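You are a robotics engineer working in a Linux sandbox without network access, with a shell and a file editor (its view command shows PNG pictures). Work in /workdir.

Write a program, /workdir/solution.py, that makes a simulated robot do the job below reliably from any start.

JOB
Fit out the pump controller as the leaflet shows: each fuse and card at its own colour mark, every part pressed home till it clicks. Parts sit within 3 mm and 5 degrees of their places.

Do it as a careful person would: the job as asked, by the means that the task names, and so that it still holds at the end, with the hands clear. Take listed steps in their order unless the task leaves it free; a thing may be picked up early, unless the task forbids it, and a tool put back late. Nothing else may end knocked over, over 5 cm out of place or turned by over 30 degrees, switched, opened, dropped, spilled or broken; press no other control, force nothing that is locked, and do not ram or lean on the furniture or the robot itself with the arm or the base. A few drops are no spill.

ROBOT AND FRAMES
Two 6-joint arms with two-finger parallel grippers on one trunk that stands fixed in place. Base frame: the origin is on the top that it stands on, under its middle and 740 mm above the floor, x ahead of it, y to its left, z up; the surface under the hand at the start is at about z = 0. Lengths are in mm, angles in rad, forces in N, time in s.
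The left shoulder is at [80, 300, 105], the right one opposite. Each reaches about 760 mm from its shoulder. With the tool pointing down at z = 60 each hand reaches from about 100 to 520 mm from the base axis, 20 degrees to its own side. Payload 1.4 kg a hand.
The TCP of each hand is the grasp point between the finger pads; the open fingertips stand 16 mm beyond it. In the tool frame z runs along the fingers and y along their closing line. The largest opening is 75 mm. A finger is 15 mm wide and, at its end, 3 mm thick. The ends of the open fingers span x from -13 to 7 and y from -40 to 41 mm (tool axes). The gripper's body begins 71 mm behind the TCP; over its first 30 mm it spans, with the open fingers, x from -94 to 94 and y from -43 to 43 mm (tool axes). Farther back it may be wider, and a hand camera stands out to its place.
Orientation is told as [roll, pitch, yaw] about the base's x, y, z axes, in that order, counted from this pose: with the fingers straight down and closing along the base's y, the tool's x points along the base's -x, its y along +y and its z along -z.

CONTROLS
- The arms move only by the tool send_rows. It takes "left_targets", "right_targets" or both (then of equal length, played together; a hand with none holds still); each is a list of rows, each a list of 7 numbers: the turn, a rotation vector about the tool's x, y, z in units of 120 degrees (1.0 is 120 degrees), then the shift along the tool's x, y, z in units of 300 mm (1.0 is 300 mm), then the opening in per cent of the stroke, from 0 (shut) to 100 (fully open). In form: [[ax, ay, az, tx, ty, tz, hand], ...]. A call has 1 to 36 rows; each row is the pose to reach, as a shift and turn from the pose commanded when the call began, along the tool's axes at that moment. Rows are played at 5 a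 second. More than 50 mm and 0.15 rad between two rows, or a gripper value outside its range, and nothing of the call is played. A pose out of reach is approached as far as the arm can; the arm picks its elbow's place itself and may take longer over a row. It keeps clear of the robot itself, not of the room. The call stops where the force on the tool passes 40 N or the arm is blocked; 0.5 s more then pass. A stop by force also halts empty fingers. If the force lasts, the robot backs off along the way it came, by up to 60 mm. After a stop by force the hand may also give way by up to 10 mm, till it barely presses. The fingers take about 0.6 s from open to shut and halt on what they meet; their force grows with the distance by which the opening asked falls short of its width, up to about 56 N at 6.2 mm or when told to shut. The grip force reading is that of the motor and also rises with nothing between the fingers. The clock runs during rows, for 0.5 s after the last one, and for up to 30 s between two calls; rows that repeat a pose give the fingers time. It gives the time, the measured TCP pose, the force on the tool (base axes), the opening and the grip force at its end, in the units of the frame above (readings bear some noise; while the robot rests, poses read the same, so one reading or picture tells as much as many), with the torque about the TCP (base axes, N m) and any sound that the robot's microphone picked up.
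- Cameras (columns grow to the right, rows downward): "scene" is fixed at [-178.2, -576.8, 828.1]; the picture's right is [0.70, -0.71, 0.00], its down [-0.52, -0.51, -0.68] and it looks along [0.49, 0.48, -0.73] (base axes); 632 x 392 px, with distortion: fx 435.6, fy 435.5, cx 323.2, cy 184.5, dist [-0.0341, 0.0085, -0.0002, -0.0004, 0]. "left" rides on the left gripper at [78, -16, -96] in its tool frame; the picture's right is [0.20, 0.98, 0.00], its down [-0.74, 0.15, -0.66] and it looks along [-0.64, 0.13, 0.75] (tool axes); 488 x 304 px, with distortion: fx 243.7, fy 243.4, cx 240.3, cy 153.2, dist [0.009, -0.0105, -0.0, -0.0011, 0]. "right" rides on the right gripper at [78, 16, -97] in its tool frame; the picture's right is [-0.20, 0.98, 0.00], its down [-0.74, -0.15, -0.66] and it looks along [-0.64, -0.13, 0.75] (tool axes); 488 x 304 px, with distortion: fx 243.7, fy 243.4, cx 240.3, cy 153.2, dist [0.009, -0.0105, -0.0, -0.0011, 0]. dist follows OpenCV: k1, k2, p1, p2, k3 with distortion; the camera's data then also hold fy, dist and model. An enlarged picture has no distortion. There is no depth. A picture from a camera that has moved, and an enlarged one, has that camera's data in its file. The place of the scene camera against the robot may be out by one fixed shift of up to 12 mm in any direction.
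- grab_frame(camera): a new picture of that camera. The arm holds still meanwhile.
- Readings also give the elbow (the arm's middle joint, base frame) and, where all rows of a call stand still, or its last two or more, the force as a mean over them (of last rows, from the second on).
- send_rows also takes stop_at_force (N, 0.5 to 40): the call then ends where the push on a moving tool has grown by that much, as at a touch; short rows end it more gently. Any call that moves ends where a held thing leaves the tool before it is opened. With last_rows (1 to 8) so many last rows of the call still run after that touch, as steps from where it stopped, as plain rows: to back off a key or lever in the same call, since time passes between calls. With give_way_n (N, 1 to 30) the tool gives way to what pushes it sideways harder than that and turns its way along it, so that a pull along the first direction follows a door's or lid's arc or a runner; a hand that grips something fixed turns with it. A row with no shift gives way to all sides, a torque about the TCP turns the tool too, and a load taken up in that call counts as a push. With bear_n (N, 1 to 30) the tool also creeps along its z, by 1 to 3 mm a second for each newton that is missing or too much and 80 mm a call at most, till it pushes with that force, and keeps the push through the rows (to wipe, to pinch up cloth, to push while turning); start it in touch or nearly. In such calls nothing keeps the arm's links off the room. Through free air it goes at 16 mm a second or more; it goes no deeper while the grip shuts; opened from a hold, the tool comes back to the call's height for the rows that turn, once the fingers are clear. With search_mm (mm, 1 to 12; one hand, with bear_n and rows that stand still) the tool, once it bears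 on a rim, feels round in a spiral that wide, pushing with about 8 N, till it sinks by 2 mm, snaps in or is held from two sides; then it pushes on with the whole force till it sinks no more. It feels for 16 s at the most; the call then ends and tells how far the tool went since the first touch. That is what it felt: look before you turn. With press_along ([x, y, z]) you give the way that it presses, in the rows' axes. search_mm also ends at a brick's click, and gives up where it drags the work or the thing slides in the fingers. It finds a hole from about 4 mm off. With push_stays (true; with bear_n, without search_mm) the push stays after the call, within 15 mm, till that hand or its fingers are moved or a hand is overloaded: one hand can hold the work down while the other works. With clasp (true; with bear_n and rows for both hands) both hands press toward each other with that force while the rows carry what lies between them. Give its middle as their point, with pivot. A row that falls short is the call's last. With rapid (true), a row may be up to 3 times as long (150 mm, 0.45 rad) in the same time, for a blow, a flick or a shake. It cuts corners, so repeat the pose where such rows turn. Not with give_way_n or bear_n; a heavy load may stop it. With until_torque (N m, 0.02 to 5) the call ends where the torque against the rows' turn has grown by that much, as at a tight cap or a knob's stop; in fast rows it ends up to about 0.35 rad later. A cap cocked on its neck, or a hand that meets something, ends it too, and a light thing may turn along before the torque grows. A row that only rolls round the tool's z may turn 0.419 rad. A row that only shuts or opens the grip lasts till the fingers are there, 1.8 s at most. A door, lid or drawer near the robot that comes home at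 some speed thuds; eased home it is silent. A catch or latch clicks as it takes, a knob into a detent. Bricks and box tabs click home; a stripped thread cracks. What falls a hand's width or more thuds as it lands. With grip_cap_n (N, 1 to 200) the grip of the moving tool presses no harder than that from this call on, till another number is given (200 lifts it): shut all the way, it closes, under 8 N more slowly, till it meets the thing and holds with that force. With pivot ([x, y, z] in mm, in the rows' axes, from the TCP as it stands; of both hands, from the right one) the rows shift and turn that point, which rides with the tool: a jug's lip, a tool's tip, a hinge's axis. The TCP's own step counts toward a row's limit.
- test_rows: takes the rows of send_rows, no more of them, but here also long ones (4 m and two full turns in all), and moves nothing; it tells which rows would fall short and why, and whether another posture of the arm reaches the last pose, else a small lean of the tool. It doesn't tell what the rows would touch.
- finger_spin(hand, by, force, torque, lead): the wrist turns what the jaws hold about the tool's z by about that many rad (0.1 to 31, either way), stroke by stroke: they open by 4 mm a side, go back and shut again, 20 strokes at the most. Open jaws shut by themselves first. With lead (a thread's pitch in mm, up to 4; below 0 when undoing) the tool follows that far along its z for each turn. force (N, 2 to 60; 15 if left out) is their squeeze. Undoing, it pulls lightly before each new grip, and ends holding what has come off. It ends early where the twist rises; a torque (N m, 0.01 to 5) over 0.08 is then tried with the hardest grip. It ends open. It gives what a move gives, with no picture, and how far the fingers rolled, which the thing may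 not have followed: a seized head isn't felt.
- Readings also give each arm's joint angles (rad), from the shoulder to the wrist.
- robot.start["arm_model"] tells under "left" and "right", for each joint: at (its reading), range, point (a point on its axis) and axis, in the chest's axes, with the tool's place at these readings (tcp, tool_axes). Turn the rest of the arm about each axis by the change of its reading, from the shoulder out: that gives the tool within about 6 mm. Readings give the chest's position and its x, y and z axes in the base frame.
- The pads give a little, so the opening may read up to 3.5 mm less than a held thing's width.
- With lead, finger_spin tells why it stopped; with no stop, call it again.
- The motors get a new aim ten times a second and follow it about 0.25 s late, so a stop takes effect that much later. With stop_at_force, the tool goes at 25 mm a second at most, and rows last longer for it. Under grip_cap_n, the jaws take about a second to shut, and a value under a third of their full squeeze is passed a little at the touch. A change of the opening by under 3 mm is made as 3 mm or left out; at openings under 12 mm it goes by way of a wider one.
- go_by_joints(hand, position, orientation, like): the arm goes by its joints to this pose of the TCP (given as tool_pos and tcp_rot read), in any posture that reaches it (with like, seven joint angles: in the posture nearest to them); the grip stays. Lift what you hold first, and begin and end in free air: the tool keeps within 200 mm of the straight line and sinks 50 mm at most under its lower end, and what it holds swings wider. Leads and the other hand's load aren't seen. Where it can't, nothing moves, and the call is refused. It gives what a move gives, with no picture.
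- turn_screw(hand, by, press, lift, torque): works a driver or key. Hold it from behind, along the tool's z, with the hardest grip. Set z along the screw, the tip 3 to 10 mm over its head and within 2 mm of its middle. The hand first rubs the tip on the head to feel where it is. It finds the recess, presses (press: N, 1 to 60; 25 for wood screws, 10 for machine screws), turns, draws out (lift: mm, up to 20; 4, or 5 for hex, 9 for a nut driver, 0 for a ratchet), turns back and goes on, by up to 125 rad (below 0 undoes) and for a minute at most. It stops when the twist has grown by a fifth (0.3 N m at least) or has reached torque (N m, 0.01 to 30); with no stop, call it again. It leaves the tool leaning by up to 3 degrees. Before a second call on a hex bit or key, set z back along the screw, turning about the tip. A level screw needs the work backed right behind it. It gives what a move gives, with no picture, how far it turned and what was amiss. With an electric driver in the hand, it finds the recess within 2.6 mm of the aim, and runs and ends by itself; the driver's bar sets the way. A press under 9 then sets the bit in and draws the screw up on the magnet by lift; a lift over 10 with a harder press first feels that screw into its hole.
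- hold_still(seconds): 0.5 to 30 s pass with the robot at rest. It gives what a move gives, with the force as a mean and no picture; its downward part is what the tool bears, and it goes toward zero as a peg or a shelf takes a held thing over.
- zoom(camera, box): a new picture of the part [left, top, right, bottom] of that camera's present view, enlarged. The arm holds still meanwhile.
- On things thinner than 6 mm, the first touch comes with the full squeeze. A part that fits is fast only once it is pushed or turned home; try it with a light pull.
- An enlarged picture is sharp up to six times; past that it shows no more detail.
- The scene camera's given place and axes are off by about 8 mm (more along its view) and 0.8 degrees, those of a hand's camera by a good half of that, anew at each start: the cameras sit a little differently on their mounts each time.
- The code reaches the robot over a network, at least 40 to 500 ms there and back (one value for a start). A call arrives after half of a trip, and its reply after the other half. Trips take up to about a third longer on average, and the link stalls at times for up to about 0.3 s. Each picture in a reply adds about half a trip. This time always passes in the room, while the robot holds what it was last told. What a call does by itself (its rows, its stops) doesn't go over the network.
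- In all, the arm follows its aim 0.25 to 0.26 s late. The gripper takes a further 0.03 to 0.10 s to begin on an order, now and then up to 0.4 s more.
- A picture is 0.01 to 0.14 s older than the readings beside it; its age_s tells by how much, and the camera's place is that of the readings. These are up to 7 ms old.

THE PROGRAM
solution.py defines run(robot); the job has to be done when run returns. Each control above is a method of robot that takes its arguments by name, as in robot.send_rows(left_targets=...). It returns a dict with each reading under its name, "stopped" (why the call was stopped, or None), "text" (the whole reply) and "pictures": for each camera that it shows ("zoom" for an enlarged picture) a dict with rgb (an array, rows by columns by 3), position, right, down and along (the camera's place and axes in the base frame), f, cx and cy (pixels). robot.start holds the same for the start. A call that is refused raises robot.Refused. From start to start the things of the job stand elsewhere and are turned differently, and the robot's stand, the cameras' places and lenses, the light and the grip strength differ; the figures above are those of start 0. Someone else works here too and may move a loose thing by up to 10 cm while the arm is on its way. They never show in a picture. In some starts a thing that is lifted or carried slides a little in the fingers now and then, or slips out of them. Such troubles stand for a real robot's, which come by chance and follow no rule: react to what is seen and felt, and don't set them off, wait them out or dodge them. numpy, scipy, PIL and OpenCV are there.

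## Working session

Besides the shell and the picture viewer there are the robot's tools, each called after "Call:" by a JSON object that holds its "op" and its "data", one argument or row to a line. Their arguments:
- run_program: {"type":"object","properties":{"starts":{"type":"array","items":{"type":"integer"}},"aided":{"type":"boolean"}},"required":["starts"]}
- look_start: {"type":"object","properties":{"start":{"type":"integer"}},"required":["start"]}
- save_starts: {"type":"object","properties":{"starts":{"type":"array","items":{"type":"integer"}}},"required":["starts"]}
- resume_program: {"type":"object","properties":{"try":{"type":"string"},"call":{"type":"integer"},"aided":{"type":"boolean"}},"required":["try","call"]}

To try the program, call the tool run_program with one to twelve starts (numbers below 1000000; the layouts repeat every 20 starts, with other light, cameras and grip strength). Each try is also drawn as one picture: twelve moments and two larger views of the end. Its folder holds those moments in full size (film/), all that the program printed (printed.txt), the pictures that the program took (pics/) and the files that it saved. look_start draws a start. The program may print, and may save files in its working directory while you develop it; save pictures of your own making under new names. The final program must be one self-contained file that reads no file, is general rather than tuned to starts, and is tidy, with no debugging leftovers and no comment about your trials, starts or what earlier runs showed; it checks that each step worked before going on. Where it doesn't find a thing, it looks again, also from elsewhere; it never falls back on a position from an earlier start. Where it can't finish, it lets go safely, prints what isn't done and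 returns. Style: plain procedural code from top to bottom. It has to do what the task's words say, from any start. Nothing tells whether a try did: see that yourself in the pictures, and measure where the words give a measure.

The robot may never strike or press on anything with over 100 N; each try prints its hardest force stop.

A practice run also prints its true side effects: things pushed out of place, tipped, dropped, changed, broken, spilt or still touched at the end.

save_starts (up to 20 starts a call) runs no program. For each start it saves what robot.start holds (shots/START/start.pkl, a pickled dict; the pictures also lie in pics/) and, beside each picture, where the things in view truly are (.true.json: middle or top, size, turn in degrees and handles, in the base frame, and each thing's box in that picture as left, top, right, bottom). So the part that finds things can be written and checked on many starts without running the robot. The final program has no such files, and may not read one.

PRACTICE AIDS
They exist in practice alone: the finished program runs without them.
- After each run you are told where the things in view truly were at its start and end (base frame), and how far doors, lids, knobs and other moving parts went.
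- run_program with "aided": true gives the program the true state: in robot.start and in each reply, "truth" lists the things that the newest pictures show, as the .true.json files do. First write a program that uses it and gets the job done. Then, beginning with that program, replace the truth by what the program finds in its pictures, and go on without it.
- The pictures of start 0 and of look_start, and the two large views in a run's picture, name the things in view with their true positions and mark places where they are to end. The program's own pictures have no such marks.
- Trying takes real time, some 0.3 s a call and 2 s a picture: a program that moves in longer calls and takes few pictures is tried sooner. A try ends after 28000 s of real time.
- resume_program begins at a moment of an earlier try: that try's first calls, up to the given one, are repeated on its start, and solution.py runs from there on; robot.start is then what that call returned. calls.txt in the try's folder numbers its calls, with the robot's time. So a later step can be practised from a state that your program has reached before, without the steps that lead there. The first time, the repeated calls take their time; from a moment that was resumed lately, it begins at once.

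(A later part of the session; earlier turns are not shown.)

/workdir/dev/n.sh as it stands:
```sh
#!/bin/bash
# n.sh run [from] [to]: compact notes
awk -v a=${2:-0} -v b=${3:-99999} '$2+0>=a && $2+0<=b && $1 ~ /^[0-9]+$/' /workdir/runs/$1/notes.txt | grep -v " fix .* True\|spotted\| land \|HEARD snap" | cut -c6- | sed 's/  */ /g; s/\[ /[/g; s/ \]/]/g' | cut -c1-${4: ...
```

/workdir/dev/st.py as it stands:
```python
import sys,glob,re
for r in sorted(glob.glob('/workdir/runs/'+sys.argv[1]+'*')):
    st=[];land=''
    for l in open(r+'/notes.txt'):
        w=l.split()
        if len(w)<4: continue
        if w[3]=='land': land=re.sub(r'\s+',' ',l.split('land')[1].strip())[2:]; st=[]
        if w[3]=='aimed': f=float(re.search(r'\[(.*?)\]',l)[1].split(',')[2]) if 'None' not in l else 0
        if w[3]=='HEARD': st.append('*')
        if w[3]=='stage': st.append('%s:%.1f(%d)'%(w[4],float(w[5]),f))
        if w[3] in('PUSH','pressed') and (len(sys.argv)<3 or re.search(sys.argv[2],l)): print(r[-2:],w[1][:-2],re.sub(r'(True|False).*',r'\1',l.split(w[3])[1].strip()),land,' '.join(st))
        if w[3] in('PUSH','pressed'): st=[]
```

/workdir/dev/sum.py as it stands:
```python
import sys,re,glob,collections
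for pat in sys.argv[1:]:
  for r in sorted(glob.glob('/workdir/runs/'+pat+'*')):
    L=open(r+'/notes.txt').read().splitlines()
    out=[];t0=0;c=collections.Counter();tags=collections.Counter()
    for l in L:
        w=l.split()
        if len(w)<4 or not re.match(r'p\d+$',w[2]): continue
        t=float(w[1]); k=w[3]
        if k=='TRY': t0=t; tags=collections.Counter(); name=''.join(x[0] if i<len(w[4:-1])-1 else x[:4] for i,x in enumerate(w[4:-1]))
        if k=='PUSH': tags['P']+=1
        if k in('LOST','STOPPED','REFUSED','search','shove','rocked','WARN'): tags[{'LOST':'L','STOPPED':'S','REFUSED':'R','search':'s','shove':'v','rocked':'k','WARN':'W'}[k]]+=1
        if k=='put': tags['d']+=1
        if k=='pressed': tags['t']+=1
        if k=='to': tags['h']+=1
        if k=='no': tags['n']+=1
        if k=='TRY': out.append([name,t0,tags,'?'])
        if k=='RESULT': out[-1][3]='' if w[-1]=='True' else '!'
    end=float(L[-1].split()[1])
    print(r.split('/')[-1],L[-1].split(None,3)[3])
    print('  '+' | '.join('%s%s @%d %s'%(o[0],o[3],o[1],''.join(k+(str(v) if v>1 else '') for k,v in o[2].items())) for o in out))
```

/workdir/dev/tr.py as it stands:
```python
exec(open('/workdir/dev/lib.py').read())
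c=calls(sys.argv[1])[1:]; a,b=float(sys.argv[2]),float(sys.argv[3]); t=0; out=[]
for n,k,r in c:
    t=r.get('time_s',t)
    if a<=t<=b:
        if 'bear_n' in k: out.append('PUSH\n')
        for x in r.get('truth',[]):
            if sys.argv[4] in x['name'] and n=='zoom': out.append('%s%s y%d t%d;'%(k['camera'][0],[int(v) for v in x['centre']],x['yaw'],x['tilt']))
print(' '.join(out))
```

Call:
{"op": "run_program", "data": {
  "starts": [80,81,82,84,85,86,88,89],
  "aided": true
}}

```text
start 80: the program ran to its end; ended at 641 s after 327 calls; force stops 0; side effects: ctl converter is still touched; picture: runs/023_start80/film.png
truly, at the start (base frame, mm): converter module middle [414.0, 306.0, 18.0], turned -90.0 degrees; wireless module middle [191.0, 338.0, 8.0], turned -109.0 degrees; processor module middle [478.0, 197.0, 17.0], turned 114.0 degrees; finned cooler middle [264.0, 321.0, 19.0], turned -26.0 degrees; red blade fuse middle [302.0, -351.0, 11.0], turned 149.0 degrees; yellow blade fuse middle [328.0, -273.0, 11.0], turned -149.0 degrees; blue blade fuse middle [340.0, -499.0, 3.0], turned 14.0 degrees; green blade fuse middle [231.0, -302.0, 11.0], turned -62.0 degrees; terminal plug middle [173.0, -206.0, 7.0], turned -61.0 degrees; terminal plug middle [192.0, -439.0, 7.0], turned -166.0 degrees; terminal plug middle [232.0, -476.0, 7.0], turned 9.0 degrees; terminal plug middle [239.0, -390.0, 15.0], turned 2.0 degrees; cube relay middle [462.0, -44.0, 21.0], turned -114.0 degrees; cube relay middle [467.0, -291.0, 21.0], turned 122.0 degrees; cube relay middle [369.0, -270.0, 21.0], turned -110.0 degrees; cube relay middle [395.0, -408.0, 29.0], turned -90.0 degrees
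truly, at the end (base frame, mm): converter module middle [384.0, -20.0, 34.0], turned -90.0 degrees; wireless module middle [280.0, -18.0, 32.0], turned -90.0 degrees; processor module middle [478.0, 197.0, 17.0], turned 114.0 degrees; finned cooler middle [264.0, 321.0, 19.0], turned -26.0 degrees; red blade fuse middle [302.0, -351.0, 11.0], turned 149.0 degrees; yellow blade fuse middle [328.0, -273.0, 11.0], turned -149.0 degrees; blue blade fuse middle [340.0, -499.0, 3.0], turned 14.0 degrees; green blade fuse middle [332.0, -172.0, 33.0], turned 90.0 degrees; terminal plug middle [173.0, -206.0, 7.0], turned -61.0 degrees; terminal plug middle [192.0, -439.0, 7.0], turned -166.0 degrees; terminal plug middle [232.0, -476.0, 7.0], turned 9.0 degrees; terminal plug middle [239.0, -390.0, 15.0], turned 2.0 degrees; cube relay middle [462.0, -44.0, 21.0], turned -114.0 degrees; cube relay middle [468.0, -291.0, 21.0], turned 124.0 degrees; cube relay middle [369.0, -270.0, 21.0], turned -110.0 degrees; cube relay middle [395.0, -408.0, 29.0], turned -90.0 degrees

start 81: the program ran to its end; ended at 567 s after 317 calls; force stops 0; side effects: none; picture: runs/023_start81/film.png
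truly, at the start (base frame, mm): converter module middle [406.0, 418.0, 18.0], turned 123.0 degrees; wireless module middle [279.0, 395.0, 17.0], turned 140.0 degrees; processor module middle [522.0, 337.0, 17.0], turned -175.0 degrees; finned cooler middle [136.0, 421.0, 11.0], turned 1.0 degrees; yellow blade fuse middle [361.0, -134.0, 11.0], turned -35.0 degrees; blue blade fuse middle [280.0, -273.0, 11.0], turned 47.0 degrees; green blade fuse middle [347.0, -189.0, 11.0], turned -78.0 degrees; terminal plug middle [189.0, -169.0, 7.0], turned 139.0 degrees; terminal plug middle [277.0, -373.0, 7.0], turned -103.0 degrees; terminal plug middle [178.0, -357.0, 7.0], turned 28.0 degrees; terminal plug middle [332.0, -368.0, 7.0], turned -61.0 degrees; cube relay middle [475.0, -162.0, 21.0], turned 111.0 degrees; cube relay middle [395.0, -198.0, 29.0], turned -90.0 degrees; cube relay middle [480.0, -216.0, 21.0], turned 149.0 degrees; cube relay middle [395.0, -308.0, 29.0], turned -90.0 degrees; white sensor card middle [229.0, 328.0, 12.0], turned 172.0 degrees
truly, at the end (base frame, mm): converter module middle [384.0, 80.0, 34.0], turned -90.0 degrees; wireless module middle [279.0, 396.0, 17.0], turned 140.0 degrees; processor module middle [522.0, 337.0, 17.0], turned -175.0 degrees; finned cooler middle [136.0, 421.0, 11.0], turned 1.0 degrees; red blade fuse middle [332.0, 36.0, 33.0], turned 90.0 degrees; blue blade fuse middle [280.0, -273.0, 11.0], turned 47.0 degrees; green blade fuse middle [347.0, -189.0, 11.0], turned -78.0 degrees; terminal plug middle [189.0, -169.0, 7.0], turned 139.0 degrees; terminal plug middle [277.0, -373.0, 7.0], turned -103.0 degrees; terminal plug middle [278.0, 36.0, 35.0], turned -90.0 degrees; terminal plug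 middle [332.0, -368.0, 7.0], turned -61.0 degrees; cube relay middle [475.0, -162.0, 21.0], turned 117.0 degrees; cube relay middle [395.0, -198.0, 29.0], turned -90.0 degrees; cube relay middle [480.0, -216.0, 21.0], turned 149.0 degrees; cube relay middle [395.0, -308.0, 29.0], turned -90.0 degrees; red output card middle [297.0, 295.0, 12.0], turned -80.0 degrees
Not fitted: wireless, processor, cooler, blue fuse, green fuse, plug, plug, plug, relay, relay, relay, relay, red card, white card, yellow card

start 82: the program ran to its end; ended at 642 s after 323 calls; force stops 0; side effects: ctl radio is still touched; picture: runs/023_start82/film.png
truly, at the start (base frame, mm): converter module middle [515.0, 401.0, 18.0], turned -30.0 degrees; wireless module middle [220.0, 515.0, 16.0], turned 75.0 degrees; processor module middle [442.0, 448.0, 20.0], turned 180.0 degrees; finned cooler middle [113.0, 458.0, 11.0], turned 87.0 degrees; red blade fuse middle [303.0, -150.0, 11.0], turned 180.0 degrees; yellow blade fuse middle [355.0, -64.0, 11.0], turned 29.0 degrees; blue blade fuse middle [344.0, -200.0, 11.0], turned 30.0 degrees; green blade fuse middle [352.0, -106.0, 11.0], turned -45.0 degrees; terminal plug middle [172.0, -60.0, 7.0], turned 73.0 degrees; terminal plug middle [377.0, -262.0, 7.0], turned -45.0 degrees; terminal plug middle [182.0, -194.0, 7.0], turned -40.0 degrees; terminal plug middle [239.0, -83.0, 15.0], turned -89.0 degrees; cube relay middle [491.0, 137.0, 21.0], turned -153.0 degrees; cube relay middle [444.0, -75.0, 21.0], turned 145.0 degrees; cube relay middle [442.0, -145.0, 21.0], turned 136.0 degrees; cube relay middle [489.0, -131.0, 21.0], turned 103.0 degrees
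truly, at the end (base frame, mm): converter module middle [384.0, 180.0, 34.0], turned -90.0 degrees; wireless module middle [220.0, -16.0, 116.0], turned -156.0 degrees; processor module middle [280.0, 248.0, 33.0], turned -90.0 degrees; finned cooler middle [280.0, 246.0, 46.0], turned 90.0 degrees; yellow blade fuse middle [355.0, -64.0, 11.0], turned 29.0 degrees; green blade fuse middle [352.0, -106.0, 11.0], turned -45.0 degrees; terminal plug middle [182.0, -194.0, 7.0], turned -40.0 degrees; terminal plug middle [239.0, -83.0, 15.0], turned -89.0 degrees; cube relay middle [491.0, 137.0, 21.0], turned -153.0 degrees; cube relay middle [444.0, -76.0, 21.0], turned 147.0 degrees; cube relay middle [442.0, -145.0, 21.0], turned 139.0 degrees; cube relay middle [489.0, -131.0, 21.0], turned 116.0 degrees; red output card middle [331.0, 372.0, 32.0], turned -90.0 degrees; white sensor card middle [206.0, 331.0, 11.0], turned -70.0 degrees; yellow input card middle [397.0, 372.0, 32.0], turned -90.0 degrees; controller backplane middle [330.0, 150.0, 21.0], turned -90.0 degrees

start 84: the program ran to its end; ended at 573 s after 316 calls; force stops 0; side effects: none; picture: runs/023_start84/film.png
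truly, at the start (base frame, mm): converter module middle [369.0, 115.0, 18.0], turned 177.0 degrees; wireless module middle [294.0, 54.0, 16.0], turned -157.0 degrees; processor module middle [467.0, -1.0, 17.0], turned 170.0 degrees; finned cooler middle [134.0, 84.0, 11.0], turned -76.0 degrees; red blade fuse middle [308.0, -585.0, 11.0], turned -80.0 degrees; yellow blade fuse middle [341.0, -468.0, 11.0], turned 52.0 degrees; blue blade fuse middle [352.0, -612.0, 11.0], turned -45.0 degrees; green blade fuse middle [284.0, -503.0, 11.0], turned 178.0 degrees; terminal plug middle [209.0, -397.0, 15.0], turned 30.0 degrees; terminal plug middle [391.0, -656.0, 7.0], turned 102.0 degrees; terminal plug middle [253.0, -691.0, 7.0], turned 64.0 degrees; terminal plug middle [349.0, -544.0, 15.0], turned -90.0 degrees; cube relay middle [504.0, -412.0, 21.0], turned 111.0 degrees; cube relay middle [487.0, -513.0, 21.0], turned 156.0 degrees; cube relay middle [395.0, -554.0, 29.0], turned -90.0 degrees; cube relay middle [425.0, -509.0, 21.0], turned 138.0 degrees
truly, at the end (base frame, mm): converter module middle [384.0, -220.0, 34.0], turned -90.0 degrees; wireless module middle [280.0, -218.0, 32.0], turned -90.0 degrees; processor module middle [467.0, -1.0, 17.0], turned 170.0 degrees; finned cooler middle [134.0, 84.0, 11.0], turned -76.0 degrees; red blade fuse middle [308.0, -585.0, 11.0], turned -80.0 degrees; yellow blade fuse middle [341.0, -468.0, 11.0], turned 52.0 degrees; blue blade fuse middle [352.0, -612.0, 11.0], turned -45.0 degrees; green blade fuse middle [332.0, -372.0, 33.0], turned 90.0 degrees; terminal plug middle [278.0, -264.0, 35.0], turned -90.0 degrees; terminal plug middle [391.0, -656.0, 7.0], turned 102.0 degrees; terminal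 plug middle [253.0, -691.0, 7.0], turned 64.0 degrees; terminal plug middle [349.0, -544.0, 15.0], turned -90.0 degrees; cube relay middle [504.0, -412.0, 21.0], turned 110.0 degrees; cube relay middle [487.0, -513.0, 21.0], turned 156.0 degrees; cube relay middle [395.0, -554.0, 29.0], turned -90.0 degrees; cube relay middle [425.0, -509.0, 21.0], turned 138.0 degrees
Not fitted: processor, cooler, red fuse, yellow fuse, blue fuse, plug, plug, plug, relay, relay, relay, relay, red card, white card, yellow card

start 85: the program ran to its end; ended at 531 s after 299 calls; force stops 0; side effects: none; picture: runs/023_start85/film.png
truly, at the start (base frame, mm): converter module middle [468.0, 350.0, 19.0], turned -139.0 degrees; wireless module middle [176.0, 302.0, 8.0], turned -122.0 degrees; processor module middle [437.0, 230.0, 17.0], turned -91.0 degrees; red blade fuse middle [319.0, -277.0, 11.0], turned 81.0 degrees; yellow blade fuse middle [365.0, -209.0, 11.0], turned -120.0 degrees; green blade fuse middle [280.0, -240.0, 11.0], turned 170.0 degrees; terminal plug middle [165.0, -215.0, 7.0], turned 129.0 degrees; terminal plug middle [198.0, -231.0, 11.0], turned -176.0 degrees; terminal plug middle [219.0, -297.0, 15.0], turned 169.0 degrees; cube relay middle [502.0, -77.0, 21.0], turned 154.0 degrees; cube relay middle [449.0, -297.0, 21.0], turned 126.0 degrees; cube relay middle [459.0, -230.0, 21.0], turned -164.0 degrees; cube relay middle [395.0, -358.0, 29.0], turned -90.0 degrees; red output card middle [331.0, 222.0, 32.0], turned -90.0 degrees; white sensor card middle [257.0, 264.0, 17.0], turned 174.0 degrees; yellow input card middle [397.0, 222.0, 32.0], turned -90.0 degrees
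truly, at the end (base frame, mm): converter module middle [468.0, 350.0, 19.0], turned -139.0 degrees; wireless module middle [170.0, 304.0, 8.0], turned -120.0 degrees; processor module middle [437.0, 230.0, 17.0], turned -91.0 degrees; finned cooler middle [213.0, 395.0, 14.0], turned -99.0 degrees; red blade fuse middle [332.0, -14.0, 33.0], turned 90.0 degrees; yellow blade fuse middle [365.0, -209.0, 11.0], turned -120.0 degrees; blue blade fuse middle [298.0, -476.0, 3.0], turned -134.0 degrees; green blade fuse middle [280.0, -210.0, 11.0], turned 169.0 degrees; terminal plug middle [165.0, -215.0, 7.0], turned 129.0 degrees; terminal plug middle [213.0, -436.0, 7.0], turned -35.0 degrees; terminal plug middle [197.0, -227.0, 7.0], turned -179.0 degrees; terminal plug middle [278.0, -14.0, 35.0], turned -90.0 degrees; cube relay middle [502.0, -77.0, 21.0], turned 153.0 degrees; cube relay middle [449.0, -297.0, 21.0], turned 126.0 degrees; cube relay middle [459.0, -230.0, 21.0], turned -164.0 degrees; cube relay middle [395.0, -358.0, 29.0], turned -90.0 degrees
Not fitted: wireless, converter, processor, cooler, yellow fuse, blue fuse, green fuse, plug, plug, plug, relay, relay, relay, relay, red card, white card, yellow card

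start 86: the program ran to its end; ended at 643 s after 308 calls; force stops 0; side effects: none; picture: runs/023_start86/film.png
truly, at the start (base frame, mm): converter module middle [429.0, 334.0, 21.0], turned 166.0 degrees; wireless module middle [212.0, 441.0, 11.0], turned 156.0 degrees; processor module middle [352.0, 410.0, 18.0], turned 136.0 degrees; finned cooler middle [191.0, 352.0, 11.0], turned 91.0 degrees; red blade fuse middle [347.0, -233.0, 11.0], turned -40.0 degrees; yellow blade fuse middle [352.0, -148.0, 11.0], turned 22.0 degrees; blue blade fuse middle [242.0, -393.0, 3.0], turned 113.0 degrees; green blade fuse middle [313.0, -176.0, 11.0], turned 106.0 degrees; terminal plug middle [168.0, -98.0, 7.0], turned 128.0 degrees; terminal plug middle [182.0, -255.0, 7.0], turned -140.0 degrees; terminal plug middle [170.0, -188.0, 7.0], turned 3.0 degrees; terminal plug middle [376.0, -398.0, 7.0], turned -37.0 degrees; cube relay middle [499.0, 149.0, 21.0], turned 117.0 degrees; cube relay middle [488.0, -216.0, 21.0], turned -137.0 degrees; cube relay middle [441.0, -175.0, 21.0], turned 144.0 degrees; cube relay middle [433.0, -313.0, 21.0], turned 154.0 degrees
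truly, at the end (base frame, mm): converter module middle [458.0, 290.0, 21.0], turned 165.0 degrees; wireless module middle [212.0, 441.0, 11.0], turned 156.0 degrees; processor module middle [280.0, 148.0, 33.0], turned -90.0 degrees; red blade fuse middle [347.0, -233.0, 11.0], turned -41.0 degrees; yellow blade fuse middle [352.0, -148.0, 11.0], turned 22.0 degrees; blue blade fuse middle [242.0, -393.0, 3.0], turned 113.0 degrees; green blade fuse middle [332.0, -72.0, 33.0], turned -90.0 degrees; terminal plug middle [168.0, -98.0, 7.0], turned 128.0 degrees; terminal plug middle [182.0, -255.0, 7.0], turned -140.0 degrees; terminal plug middle [170.0, -188.0, 7.0], turned 3.0 degrees; terminal plug middle [376.0, -398.0, 7.0], turned -37.0 degrees; cube relay middle [499.0, 149.0, 21.0], turned 135.0 degrees; cube relay middle [488.0, -216.0, 21.0], turned -138.0 degrees; cube relay middle [441.0, -175.0, 21.0], turned 145.0 degrees; cube relay middle [433.0, -313.0, 21.0], turned 155.0 degrees; red output card middle [331.0, 272.0, 32.0], turned -90.0 degrees

start 88: the program ran to its end; ended at 642 s after 330 calls; force stops 0; side effects: ctl plug is still touched; picture: runs/023_start88/film.png
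truly, at the start (base frame, mm): converter module middle [479.0, 263.0, 18.0], turned -74.0 degrees; wireless module middle [205.0, 289.0, 11.0], turned 24.0 degrees; processor module middle [483.0, 210.0, 17.0], turned -177.0 degrees; finned cooler middle [321.0, 272.0, 20.0], turned -90.0 degrees; red blade fuse middle [343.0, -411.0, 11.0], turned -89.0 degrees; yellow blade fuse middle [345.0, -244.0, 11.0], turned -36.0 degrees; blue blade fuse middle [379.0, -504.0, 3.0], turned 48.0 degrees; green blade fuse middle [235.0, -363.0, 11.0], turned 119.0 degrees; terminal plug middle [301.0, -238.0, 15.0], turned 28.0 degrees; terminal plug middle [179.0, -402.0, 7.0], turned -103.0 degrees; terminal plug middle [174.0, -357.0, 7.0], turned 103.0 degrees; terminal plug middle [172.0, -306.0, 7.0], turned 124.0 degrees; cube relay middle [456.0, -71.0, 21.0], turned -178.0 degrees; cube relay middle [395.0, -298.0, 29.0], turned -90.0 degrees; cube relay middle [444.0, -328.0, 21.0], turned -132.0 degrees; cube relay middle [452.0, -278.0, 21.0], turned 173.0 degrees
truly, at the end (base frame, mm): converter module middle [479.0, 263.0, 18.0], turned -74.0 degrees; wireless module middle [280.0, -18.0, 32.0], turned -90.0 degrees; processor module middle [483.0, 210.0, 17.0], turned -177.0 degrees; finned cooler middle [321.0, 272.0, 20.0], turned -90.0 degrees; red blade fuse middle [343.0, -411.0, 11.0], turned -89.0 degrees; yellow blade fuse middle [345.0, -244.0, 11.0], turned -36.0 degrees; blue blade fuse middle [379.0, -504.0, 3.0], turned 48.0 degrees; green blade fuse middle [332.0, -172.0, 33.0], turned -90.0 degrees; terminal plug middle [278.0, -64.0, 35.0], turned -90.0 degrees; terminal plug middle [278.0, -100.0, 35.0], turned -91.0 degrees; terminal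 plug middle [174.0, -357.0, 7.0], turned 103.0 degrees; terminal plug middle [172.0, -306.0, 7.0], turned 124.0 degrees; cube relay middle [456.0, -71.0, 21.0], turned -178.0 degrees; cube relay middle [395.0, -298.0, 29.0], turned -90.0 degrees; cube relay middle [444.0, -328.0, 21.0], turned -134.0 degrees; cube relay middle [452.0, -278.0, 21.0], turned 172.0 degrees

start 89: the program ran to its end; ended at 641 s after 321 calls; force stops 0; side effects: ctl base is still touched; ctl fuse green is still touched; picture: runs/023_start89/film.png
truly, at the start (base frame, mm): converter module middle [500.0, 244.0, 18.0], turned 98.0 degrees; wireless module middle [264.0, 256.0, 16.0], turned 8.0 degrees; processor module middle [362.0, 287.0, 13.0], turned 166.0 degrees; finned cooler middle [188.0, 285.0, 9.0], turned 124.0 degrees; red blade fuse middle [293.0, -367.0, 11.0], turned -37.0 degrees; yellow blade fuse middle [325.0, -292.0, 20.0], turned -90.0 degrees; blue blade fuse middle [285.0, -398.0, 11.0], turned 51.0 degrees; green blade fuse middle [282.0, -334.0, 11.0], turned 136.0 degrees; terminal plug middle [181.0, -229.0, 7.0], turned 149.0 degrees; terminal plug middle [222.0, -425.0, 15.0], turned -41.0 degrees; terminal plug middle [229.0, -329.0, 15.0], turned 25.0 degrees; cube relay middle [473.0, -280.0, 21.0], turned -145.0 degrees; cube relay middle [395.0, -348.0, 29.0], turned -90.0 degrees; cube relay middle [470.0, -356.0, 21.0], turned -173.0 degrees; cube relay middle [460.0, -462.0, 21.0], turned -134.0 degrees; red output card middle [361.0, 154.0, 12.0], turned 86.0 degrees
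truly, at the end (base frame, mm): converter module middle [500.0, 244.0, 18.0], turned 98.0 degrees; wireless module middle [264.0, 256.0, 16.0], turned 8.0 degrees; processor module middle [280.0, -2.0, 33.0], turned -90.0 degrees; finned cooler middle [280.0, -4.0, 46.0], turned -90.0 degrees; red blade fuse middle [293.0, -367.0, 11.0], turned -37.0 degrees; yellow blade fuse middle [325.0, -292.0, 20.0], turned -90.0 degrees; blue blade fuse middle [285.0, -398.0, 11.0], turned 51.0 degrees; green blade fuse middle [332.0, -222.0, 35.0], turned 90.0 degrees; terminal plug middle [181.0, -229.0, 7.0], turned 149.0 degrees; terminal plug middle [222.0, -425.0, 15.0], turned -41.0 degrees; terminal plug middle [229.0, -329.0, 15.0], turned 25.0 degrees; cube relay middle [395.0, -348.0, 29.0], turned -90.0 degrees; cube relay middle [470.0, -356.0, 21.0], turned -170.0 degrees; cube relay middle [460.0, -462.0, 21.0], turned -137.0 degrees; red output card middle [361.0, 154.0, 12.0], turned 86.0 degrees; white sensor card middle [311.0, 134.0, 17.0], turned 90.0 degrees
```

```bash
cd /workdir; python dev/sum.py 023; python dev/st.py 023
```

```text
023_start80 cpu 87.67 wall 1049.77 MB 353.23
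  wire? @169 W | wire @228 h4P | gfuse @387 h3Pt | conv? @571 P
023_start81 cpu 90.53 wall 1002.51 MB 362.89
  rfuse! @145 d | rfuse @207 hP | conv @294 P | yfuse? @347 v | yfuse @374 hP | plug @448 h2P
023_start82 cpu 94.57 wall 1108.41 MB 348.31
  proc @164 k4h2P | cool @338 P | conv @402 h2P | wire? @524 h3
023_start84 cpu 86.68 wall 1042.01 MB 356.26
  gfuse? @153 v | gfuse @208 h2P | plug @341 h2P | wire @447 P | conv @509 P
023_start85 cpu 86.47 wall 892.44 MB 355.64
  wire? @144  | wire? @202  | wire? @226  | wire? @250 W | wire? @269 v | rfuse? @290 v | rfuse @313 h2P | plug @440 hP
023_start86 cpu 92.86 wall 1075.84 MB 356.03
  gfuse? @172 v | gfuse @226 h2P | proc @347 h2P | cool @474 h2P | conv? @614  | conv? @639 
023_start88 cpu 85.26 wall 1096.33 MB 363.73
  wire @161 h4P | gfuse @365 hP | plug @456 hP | plug? @549 hP
023_start89 cpu 93.81 wall 1085.32 MB 363.32
  proc @155 sh3P | cool @382 h2P | gfuse? @515 h2
80 384 wireless 0 True [-0.25 0.28 0.67] 0.44 0:6.7(2) 4:6.6(7) 9:5.8(11) * 14:1.5(14)
80 533 green fuse 0 True [ 0.15 -0.13 0.91] 0.20 0:7.0(3) 4:6.5(5) 9:6.0(8) 14:4.7(14) * 19:1.2(20)
80 571 top False [ 0.15 -0.13 0.91] 0.20 0:1.2(3) 4:0.9(7) 9:0.9(11) 14:0.6(15) 19:0.2(20) 25:-2.2(23) 31:-3.9(28)
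80 641 converter 0 True [ 0.46 -0.09 0.68] 0.52 0:7.1(1) 4:5.9(5) 9:5.8(9) 14:4.3(13) * 19:1.7(18)
81 292 red fuse 0 True [ 0.17 -0.04 0.31] 0.19 0:6.6(2) 4:5.6(5) 9:4.0(9) * 14:-0.2(14)
81 344 converter 0 True [0.08 0.23 1.27] 0.30 0:6.7(3) 4:5.9(6) 9:4.5(10) * 14:0.3(14)
81 444 yellow fuse 0 True [ 0.13 -0.07 1.28] 0.18 0:6.5(2) 4:5.1(7) 9:3.2(6) * 14:0.1(13)
81 559 plug 0 True [-0.29 0.11 1. ] 0.32 0:7.4(2) 4:6.4(5) 9:5.4(9) 14:3.8(12) * 19:0.0(19)
82 335 processor 0 True [-0.13 -0.21 0.36] 0.25 0:6.2(4) 4:5.6(8) 9:5.4(14) * 14:0.8(14)
82 399 cooler 0 True [ 0.55 -0.08 -0.36] 0.57 0:2.0(0) 4:0.9(5) 9:0.8(10) 14:0.6(14) * 19:-0.5(18)
82 521 converter 0 True [-0.09 0.31 0.25] 0.35 0:5.7(4) 4:5.5(6) 9:4.8(12) 14:2.6(15) * 19:-0.5(18)
84 337 green fuse 0 True [-0.95 -0.37 0.66] 1.03 0:7.1(9) 4:5.7(11) * 9:2.1(14)
84 444 plug 0 True [-0.29 0.4 0.23] 0.53 0:6.7(4) 4:5.9(7) 9:4.8(12) * 14:0.6(14)
84 506 wireless 0 True [0.13 0.01 1.47] 0.14 0:6.5(4) 4:6.1(7) 9:4.8(11) * 14:0.7(14)
84 565 converter 0 True [0.42 0.22 1.32] 0.52 0:6.9(2) 4:6.0(5) 9:5.6(11) 14:3.3(15) * 19:0.5(17)
85 437 red fuse 0 True [0.55 0.5 0.13] 0.74 0:5.7(3) 4:4.8(6) 9:2.8(11) * 14:-1.5(13)
85 523 plug 0 True [ 0.63 -0.14 0.19] 0.65 0:6.9(1) 4:6.3(7) 9:6.3(11) 14:4.3(15) * 19:0.4(20)
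86 344 green fuse 0 True [ 0.67 -0.12 0.5 ] 0.70 0:5.6(3) 4:4.6(5) 9:4.3(11) * 14:0.2(14)
86 470 processor 0 True [0.26 0.02 1.28] 0.30 0:6.6(3) 4:5.7(7) 9:5.0(11) 14:3.4(14) * 19:-0.1(19)
86 610 cooler 0 True [-0.22 0.49 -0.45] 0.56 0:2.1(1) 4:1.4(6) 9:1.1(9) 14:0.9(14) 19:0.7(18) * 25:-0.3(23) *
88 362 wireless 0 True [ 0.59 -0.07 0.65] 0.61 0:6.7(3) 4:5.7(5) 9:5.0(11) * 14:-0.0(15)
88 452 green fuse 0 True [ 0.11 -0.47 1.09] 0.49 0:7.3(1) 4:6.5(5) 9:5.5(11) * 14:-0.9(13)
88 546 plug 0 True [ 0.06 -0.48 0.6 ] 0.49 0:7.4(0) 4:5.9(5) 9:5.1(11) 14:3.0(15) * 19:-1.1(17)
88 641 plug 0 True [0.16 0.1 0.84] 0.23 0:6.9(2) 4:6.4(5) 9:5.4(9) 14:3.7(14) * 19:-0.7(17)
89 378 processor 0 True [-0.08 0.11 1.36] 0.14 0:6.5(3) 4:5.2(7) 9:3.8(12) * 14:0.6(14)
89 511 cooler 0 True [ 0.03 -0.01 -1.54] 0.05 0:1.6(1) 4:1.6(5) 9:1.5(12) 14:1.5(13) * 19:0.6(19)
```

```bash
cd /workdir; grep -h HEARD runs/023*/notes.txt runs/022*/notes.txt| cut -d' ' -f1- | sed 's/.*HEARD//' | sort | uniq -c; dev/n.sh 023_start86 603 645 150 | grep -v "aimed\|stage"; grep -A3 "25 -0.3" runs/023_start86/notes.txt | cut -c1-100; echo; dev/n.sh 023_start80 533 572 150 | grep -v "aimed\|stage"; echo; dev/n.sh 023_start81 145 207 150; echo; dev/n.sh 023_start85 144 290 170 | grep -v study
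```

```text
      1  pop
     46  snap
 608.8 p95 HEARD pop
 610.6 p95 PUSH cooler 0 True 1.86 [-0.17 0.27 0.04 -0.09 -0.2 1.86] (0, 0)
 614.0 p96 seated? cooler 0.74 2.67 [0.01 0.24 0.28 0.03 0.13 1.48]
 614.0 p96 RESULT cooler True
 614.0 p96 TRY converter 1
 617.4 p97 study converter [100.71 284.47 13.96] [0.99 -0.01 -0.16] [2153.94 2095.45 2034.13] 2.48 0.61 2.48
 627.6 p98 study converter [98.88 283.38 19.95] [-1. -0. 0.02] [2099.15 1869.34 1637.7] 1.65 0.53 0.87
 627.6 p98 plan converter 3.85 ('left', 'z', 0.92, 0.3) ('right', 'y', 0.96, 0.1) ('left', 'x', 0.94, 0.4)
 639.5 p99 before pick 0.17 -0.32 [3.66 -5.72 0.27 -5.02 1.23 -12.44]
 639.5 p99 TRY converter 2
 643.3 p99 time limit
 643.3 p99 cpu 92.86 wall 1075.84 MB 356.03
 221  454.0 p78 fix left True 0.74 492 2.02 [-0.    0.05  0.05] [-0.17  0.25 -0.3 ]
 221  454.0 p78 land 0 [0.26 0.02 1.28] 0.30
 223  460.0 p78 aimed [1.2, -0.9, 3.3] [-0.04 -0.12 -0.11 -0.14 -0.01 -1.4 ]
 223  460.0 p78 stage 0 6.58
--
 294  607.0 p95 stage 25 -0.31
 295  608.8 p95 HEARD pop
 295  608.8 p95 aimed [0.2, -0.9, 3.4] [-0.14 -0.24 -0.05  0.35 -0.2  -3.72]
 296  610.6 p95 aimed [-0.1, -0.1, 0.4] [-0.02 -0.35 -0.1   0.31 -0.28 -3.29]

 533.6 p85 PUSH green fuse 0 True 0.22 [-0.09 0.79 -0.25 -1.1 -0.78 0.22] (0, 0)
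 536.6 p86 fix left False 0.13 341 7.05 [0.04 -0.02 -0.07] [-0.53 0.12 -0.02]
 536.6 p87 seated? green fuse 0.36 -0.16 [-0.74 -2.86 -1.21 -6.59 4.44 -5.28]
 571.1 p89 seated? green fuse 0.61 1.91 [0.4 0.09 -0.1 -0.01 -0.03 0.02]
 571.1 p89 pressed top False [-0.54 0.13 1.14]
 571.1 p89 RESULT green fuse True
 571.1 p89 TRY converter 1

 145.1 p40 TRY red fuse 1
 177.0 p41 study red fuse [-5.16 -303.9 19.05] [-0.03 -0.01 1.] [464.06 354.99 307.88] 1.16 0.63 1.16
 180.9 p42 study red fuse [-5.23 -303.85 19.45] [-0.01 -0.01 1.] [500.36 308.54 273.96] 1.80 0.67 2.47
 180.9 p42 plan red fuse 0.80 ('right', 'x', 0.92, 0.5)
 189.3 p43 before pick 0.62 1.88 [-0.06 0.1 -0.05 0.09 -0.01 -0.09]
 189.3 p43 pick right 5 1.60 [0. 0. -1.] [-5.2 -305.33 34.5]
 194.6 p43 crept [0.84 0.23 1.]
 195.8 p43 shut 4.10 5.05
 197.6 p44 in hand 0.45 2.39 19 [-0.01 1.16 0.01 -0.41 0.01 -0.3] 0.00
 197.6 p44 plan red fuse inf
 197.6 p44 plan red fuse inf

 144.9 p40 TRY wireless 1
 182.2 p42 plan wireless 8.28 ('left', 'x', 0.71, 3.1) ('right', 'y', 0.37, 1.6) ('left', 'x', 0.71, 1.1)
 192.7 p43 before pick 0.62 1.17 [0.34 0.37 0.24 0.03 0.37 -0.15]
 192.7 p43 pick left 5 11.56 [-0. 0.01 -1.] [-155.92 304.24 27.7]
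 198.2 p43 crept [0.55 -0.46 0.23]
 199.4 p43 shut 23.20 19.80
 202.4 p43 TRY wireless 2
 209.8 p45 plan wireless 9.61 ('left', 'x', 0.71, 4.4) ('right', 'y', 0.36, 1.6) ('left', 'x', 0.71, 1.1)
 216.5 p46 before pick 0.61 1.18 [0.41 0.22 0.24 0.12 0.25 -0.26]
 216.5 p46 pick left 5 11.58 [-0. 0.01 -1.] [-155.36 303.16 27.7]
 222.0 p46 crept [-0.69 -0.02 0.13]
 223.2 p46 shut 23.00 19.80
 226.2 p46 TRY wireless 3
 233.8 p48 plan wireless 10.98 ('left', 'x', 0.71, 5.8) ('right', 'y', 0.36, 1.6) ('left', 'x', 0.71, 1.1)
 240.6 p49 before pick 0.60 1.15 [0.46 0.36 0.28 0.11 0.28 -0.24]
 240.6 p49 pick left 5 11.57 [-0. 0.01 -1.] [-154.81 302.89 27.71]
 246.2 p49 crept [0.46 -0.67 0.63]
 247.4 p49 shut 23.20 19.80
 250.4 p49 TRY wireless 4
 257.9 p51 plan wireless 10.71 ('left', 'y', 0.28, 5.4) ('right', 'y', 0.29, 1.8) ('left', 'x', 0.71, 1.1)
 262.1 p52 before pick 0.54 1.26 [1.14 -0.14 0.12 0.07 0.35 -0.36]
 262.1 p52 pick left 5 6.39 [-0.21 0.15 -0.97] [-140.02 292.73 23.11]
 267.3 p52 WARN left hand out of reach, approached as far as the arm can
 269.1 p52 TRY wireless 5
 276.4 p54 plan wireless 12.25 ('left', 'x', 0.71, 7.1) ('right', 'y', 0.38, 1.6) ('left', 'x', 0.71, 1.1)
 276.4 p54 shove wireless left 1.90 [-10.39 6. 0.] [0. 0. -1.]
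 286.1 p55 crept [-0.66 0.01 0.02]
 288.3 p55 shoved 10.18
```

```bash
cd /workdir; dev/n.sh 023_start88 180 340 150 | grep -v "study\|giver\|crept" | head -32; grep -B2 "HEARD pop" runs/018*/notes.txt | grep -v "fix \|^--" | sed 's/runs.018_start//; s/.notes.txt//; s/  */ /g' | cut -c1-90 | head -20; python dev/tr.py 023_start86 600 645 cooler | tail -3
```

```text
 198.0 p43 plan wireless 10.36 ('left', 'x', 0.44, 4.8) ('right', 'y', 0.3, 1.8) ('left', 'x', 0.71, 1.1)
 206.7 p44 before pick 0.67 1.55 [0.17 -0.5 0.07 0.07 0.13 -0.09]
 206.7 p44 pick left 5 8.50 [-0.32 -0.14 -0.94] [-127.61 334.06 30.38]
 214.5 p44 shut 19.10 19.80
 216.6 p45 in hand 0.70 2.25 155 [-0.26 -1.01 0.41 -0.42 0.03 -0.73] 0.00
 216.6 p45 plan wireless 5.56 ('left', 'x', 0.41, 0.0) ('right', 'y', 0.27, 1.8) ('left', 'x', 0.71, 1.1)
 224.4 p46 in hand 0.74 1.64 156 [-0.32 0.59 0.42 -0.19 0.16 0.11] 0.00
 230.8 p47 to take 0.70 -0.15 162 [-2.91 -0.26 -0.27 -0.19 0.16 -0.59]
 239.0 p47 shut 23.80 25.00
 248.5 p48 in hand 0.66 1.14 286 [-0.22 2.47 -0.09 -0.13 -0.12 -0.23] 0.00
 248.5 p48 plan wireless 2.30 ('right', 'y', 0.21, 0.0) ('left', 'x', 0.71, 1.1)
 251.3 p49 in hand 0.66 0.61 289 [-0.23 0.08 -0.15 0.16 -0.12 -0.19] 0.00
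 259.9 p50 to take 0.64 1.04 241 [-0.16 0.51 -0.68 1.65 2.45 -2.02]
 267.7 p50 shut 18.70 19.80
 274.9 p51 in hand 0.65 1.50 360 [0.7 -0.15 0.44 -0.73 0.1 0.24] 0.00
 274.9 p51 plan wireless 5.37 ('left', 'x', 0.0, 0.0) ('right', 'y', 0.31, 1.7) ('left', 'x', 0.71, 1.1)
 282.3 p52 in hand 0.58 1.76 410 [-0.44 1.55 -0.12 0.05 -0.04 0.38] 0.00
 288.4 p53 to take 0.53 1.39 171 [-5.13 -2.78 0.58 2.06 -0.9 -0.23]
 296.8 p53 shut 24.10 25.00
 303.4 p54 in hand 0.67 1.14 360 [-0.85 4.45 0.27 1.27 0.03 -0.84] 0.00
 303.4 p54 plan wireless 2.44 ('right', 'y', 0.32, 0.0) ('left', 'x', 0.71, 1.1)
 306.2 p55 in hand 0.67 1.56 368 [-0.75 0.04 0.38 0.13 0.1 -0.16] 0.00
 312.0 p56 to take 0.61 1.41 274 [0.75 -0.15 0.1 -0.57 1.15 -1.33]
 319.6 p56 shut 18.70 19.80
 326.3 p57 in hand 0.58 0.88 400 [0.39 0.9 0. -0.14 0.07 -0.16] 0.00
 326.3 p57 plan wireless 1.65 ('left', 'x', 0.57, 1.6)
 332.1 p59 in hand 0.52 2.08 405 [0.23 -0.07 -0.02 0.07 0.09 -0.03] 0.00
41-1019 2103.5 p341 crept [ 0.74 0.18 -0.97]
41-1020 2105.0 p341 shut 25.20 25.30
41:1022 2110.8 p341 HEARD pop
l[280, 146, 48] y-90 t0; l[280, 146, 48] y-90 t0; r[280, 146, 48] y-90 t0; l[280, 146, 48] y-90 t0;
```

```bash
cd /workdir; grep -h "seated?" runs/018*/notes.txt runs/02[23]*/notes.txt | python3 -c "
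import sys,re,collections,numpy as np
g=collections.defaultdict(list)
for l in sys.stdin:
    k=l.split('seated?')[1].split('[')[0].split(); v=np.array(re.search(r'\[(.*)\]',l)[1].split(),float)
    g[k[-3]].append(v[5])
for k,v in g.items(): v=np.sort(v); print(k,len(v),'med %.2f'%np.median(v),v[:2],v[-5:])
"; sed -n '/^def find_part/,/^$/p;/^def study/,/^$/p' src/k_survey.py; grep -n "^def " src/k_survey.py
```

```text
converter 14 med 0.79 [-0.19  0.5 ] [0.95 1.02 1.06 1.1  1.29]
processor 15 med 0.93 [0.13 0.52] [1.04 1.17 1.21 1.27 1.55]
cooler 13 med 0.66 [0.19 0.4 ] [0.75 0.76 0.84 1.16 1.48]
fuse 48 med 0.40 [-5.28 -0.18] [0.91 0.91 0.95 1.07 1.26]
plug 44 med 0.15 [-0.21 -0.14] [0.82 1.13 1.17 1.3  1.72]
relay 51 med -0.05 [-1.41 -0.9 ] [0.89 1.03 1.45 3.08 3.23]
card 27 med 0.19 [-0.27 -0.25] [0.73 0.91 0.94 1.03 1.04]
wireless 13 med 0.88 [0.45 0.54] [0.93 1.09 1.11 1.17 1.66]
def study(job, part, place):
    """Look at a place closely, from several sides, till the part's pose is plain. False if the part is not there."""
    model, views, taken = part["model"], [], []
    known = [] if part["T"] is None else [part["T"]]
    rivals = [] if known else [other for other in job["parts"] if other["T"] is not None and not other["home"]
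                               and np.linalg.norm(apply(other["T"], other["model"]["middle"]) - place) < 14]
    while len(views) < 4:
        view = close_look(job, part, place, taken, rivals)
        if view is None:
            break
        views.append(view)
        fits = weigh(views, part["name"], place, known)
        note("study", part["name"], apply(fits[0]["T"], model["middle"]), fits[0]["T"][2, :3], np.array([fit["worth"] for fit in fits[:3]]), fits[0]["colour"], fits[0]["support"], fits[0]["newest"]["colour"])
        snap("study", view, model, fits[0]["T"])
        if fits[0]["colour"] < 0.1 and fits[0]["support"] < 0.36 or len(views) > 1 and not convincing(fits[0]):
            break
        known, place = [fit["T"] for fit in fits[:4]], apply(fits[0]["T"], model["middle"])
        if len(views) > 1 and (len(fits) == 1 or fits[0]["worth"] - fits[1]["worth"] > min(150, 0.15 * fits[0]["worth"])):
            break
    part["T"] = None
    if not views or not convincing(fits[0]):
        part["refuted"].append(place)
        return False
    T = fits[0]["T"]
    if fits[0]["newest"]["colour"] < 0.2 and fits[0]["newest"]["support"] < 0.4:
        return False
    for other in job["parts"]:
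        alike = other["model"]["kind"] == model["kind"] and other["name"] != part["name"] and not other["home"]
        if alike or any(other is rival for rival in rivals):
            fit = refine(views, other["model"], T) if alike else identify(views, other["name"], place)[0]
            if fit["worth"] > refine(views, model, T)["worth"] * 1.03:
                note("it is", other["name"])
                part["refuted"].append(place)
                part["leads"] += [] if other["T"] is None else [apply(other["T"], other["model"]["middle"])]
                other["T"] = fit["T"]
                return False
    if part["name"] in LOOKALIKES and identify(views, LOOKALIKES[part["name"]], place)[0]["worth"] > refine(views, model, T)["worth"] * 1.03:
        note("it is a", LOOKALIKES[part["name"]])
        part["refuted"].append(place)
        return False
    for rival in rivals:
        rival.update(T=None, place=None)
    settle(part, T, views[0]["camera"][:3, 3])
    return True

def find_part(job, part):
    """Make sure of a part's pose: where it was last seen, then round that place, then all over the bench."""
    part["refuted"] = []
    if part["T"] is not None:
        part["place"] = apply(part["T"], part["model"]["middle"])
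    for reach in (0, 135, 2000):
        if reach == 2000 or reach and part["place"] is not None:
            note("search", part["name"], reach, part["place"])
            spots = bench_spots()
            spot_parts(job, sweep(job, spots if reach == 2000 else spots[np.linalg.norm((spots - part["place"])[:, :2], axis=1) < reach], 2))
        if part["T"] is not None and study(job, part, apply(part["T"], part["model"]["middle"])):
            return True
        if reach or part["place"] is None:
            leads = [place for place in part["leads"] if all(np.linalg.norm(place - other) > 12 for other in part["refuted"])]
            part["leads"] = []
            if any(study(job, part, place) for place in leads[:3]):
                return True
    return False
11:def sharpness(view, points):
19:def colour_maps(views, colours):
30:def likely_places(job, layer, name, count):
43:def best_views(views, place, count):
49:def explain(view, model, T):
62:def convincing(fit):
66:def spot_some(job, views, missing, by_edges):
105:def spot_parts(job, views):
113:def settle(part, T, eye):
122:def study(job, part, place):
168:def find_part(job, part):
```

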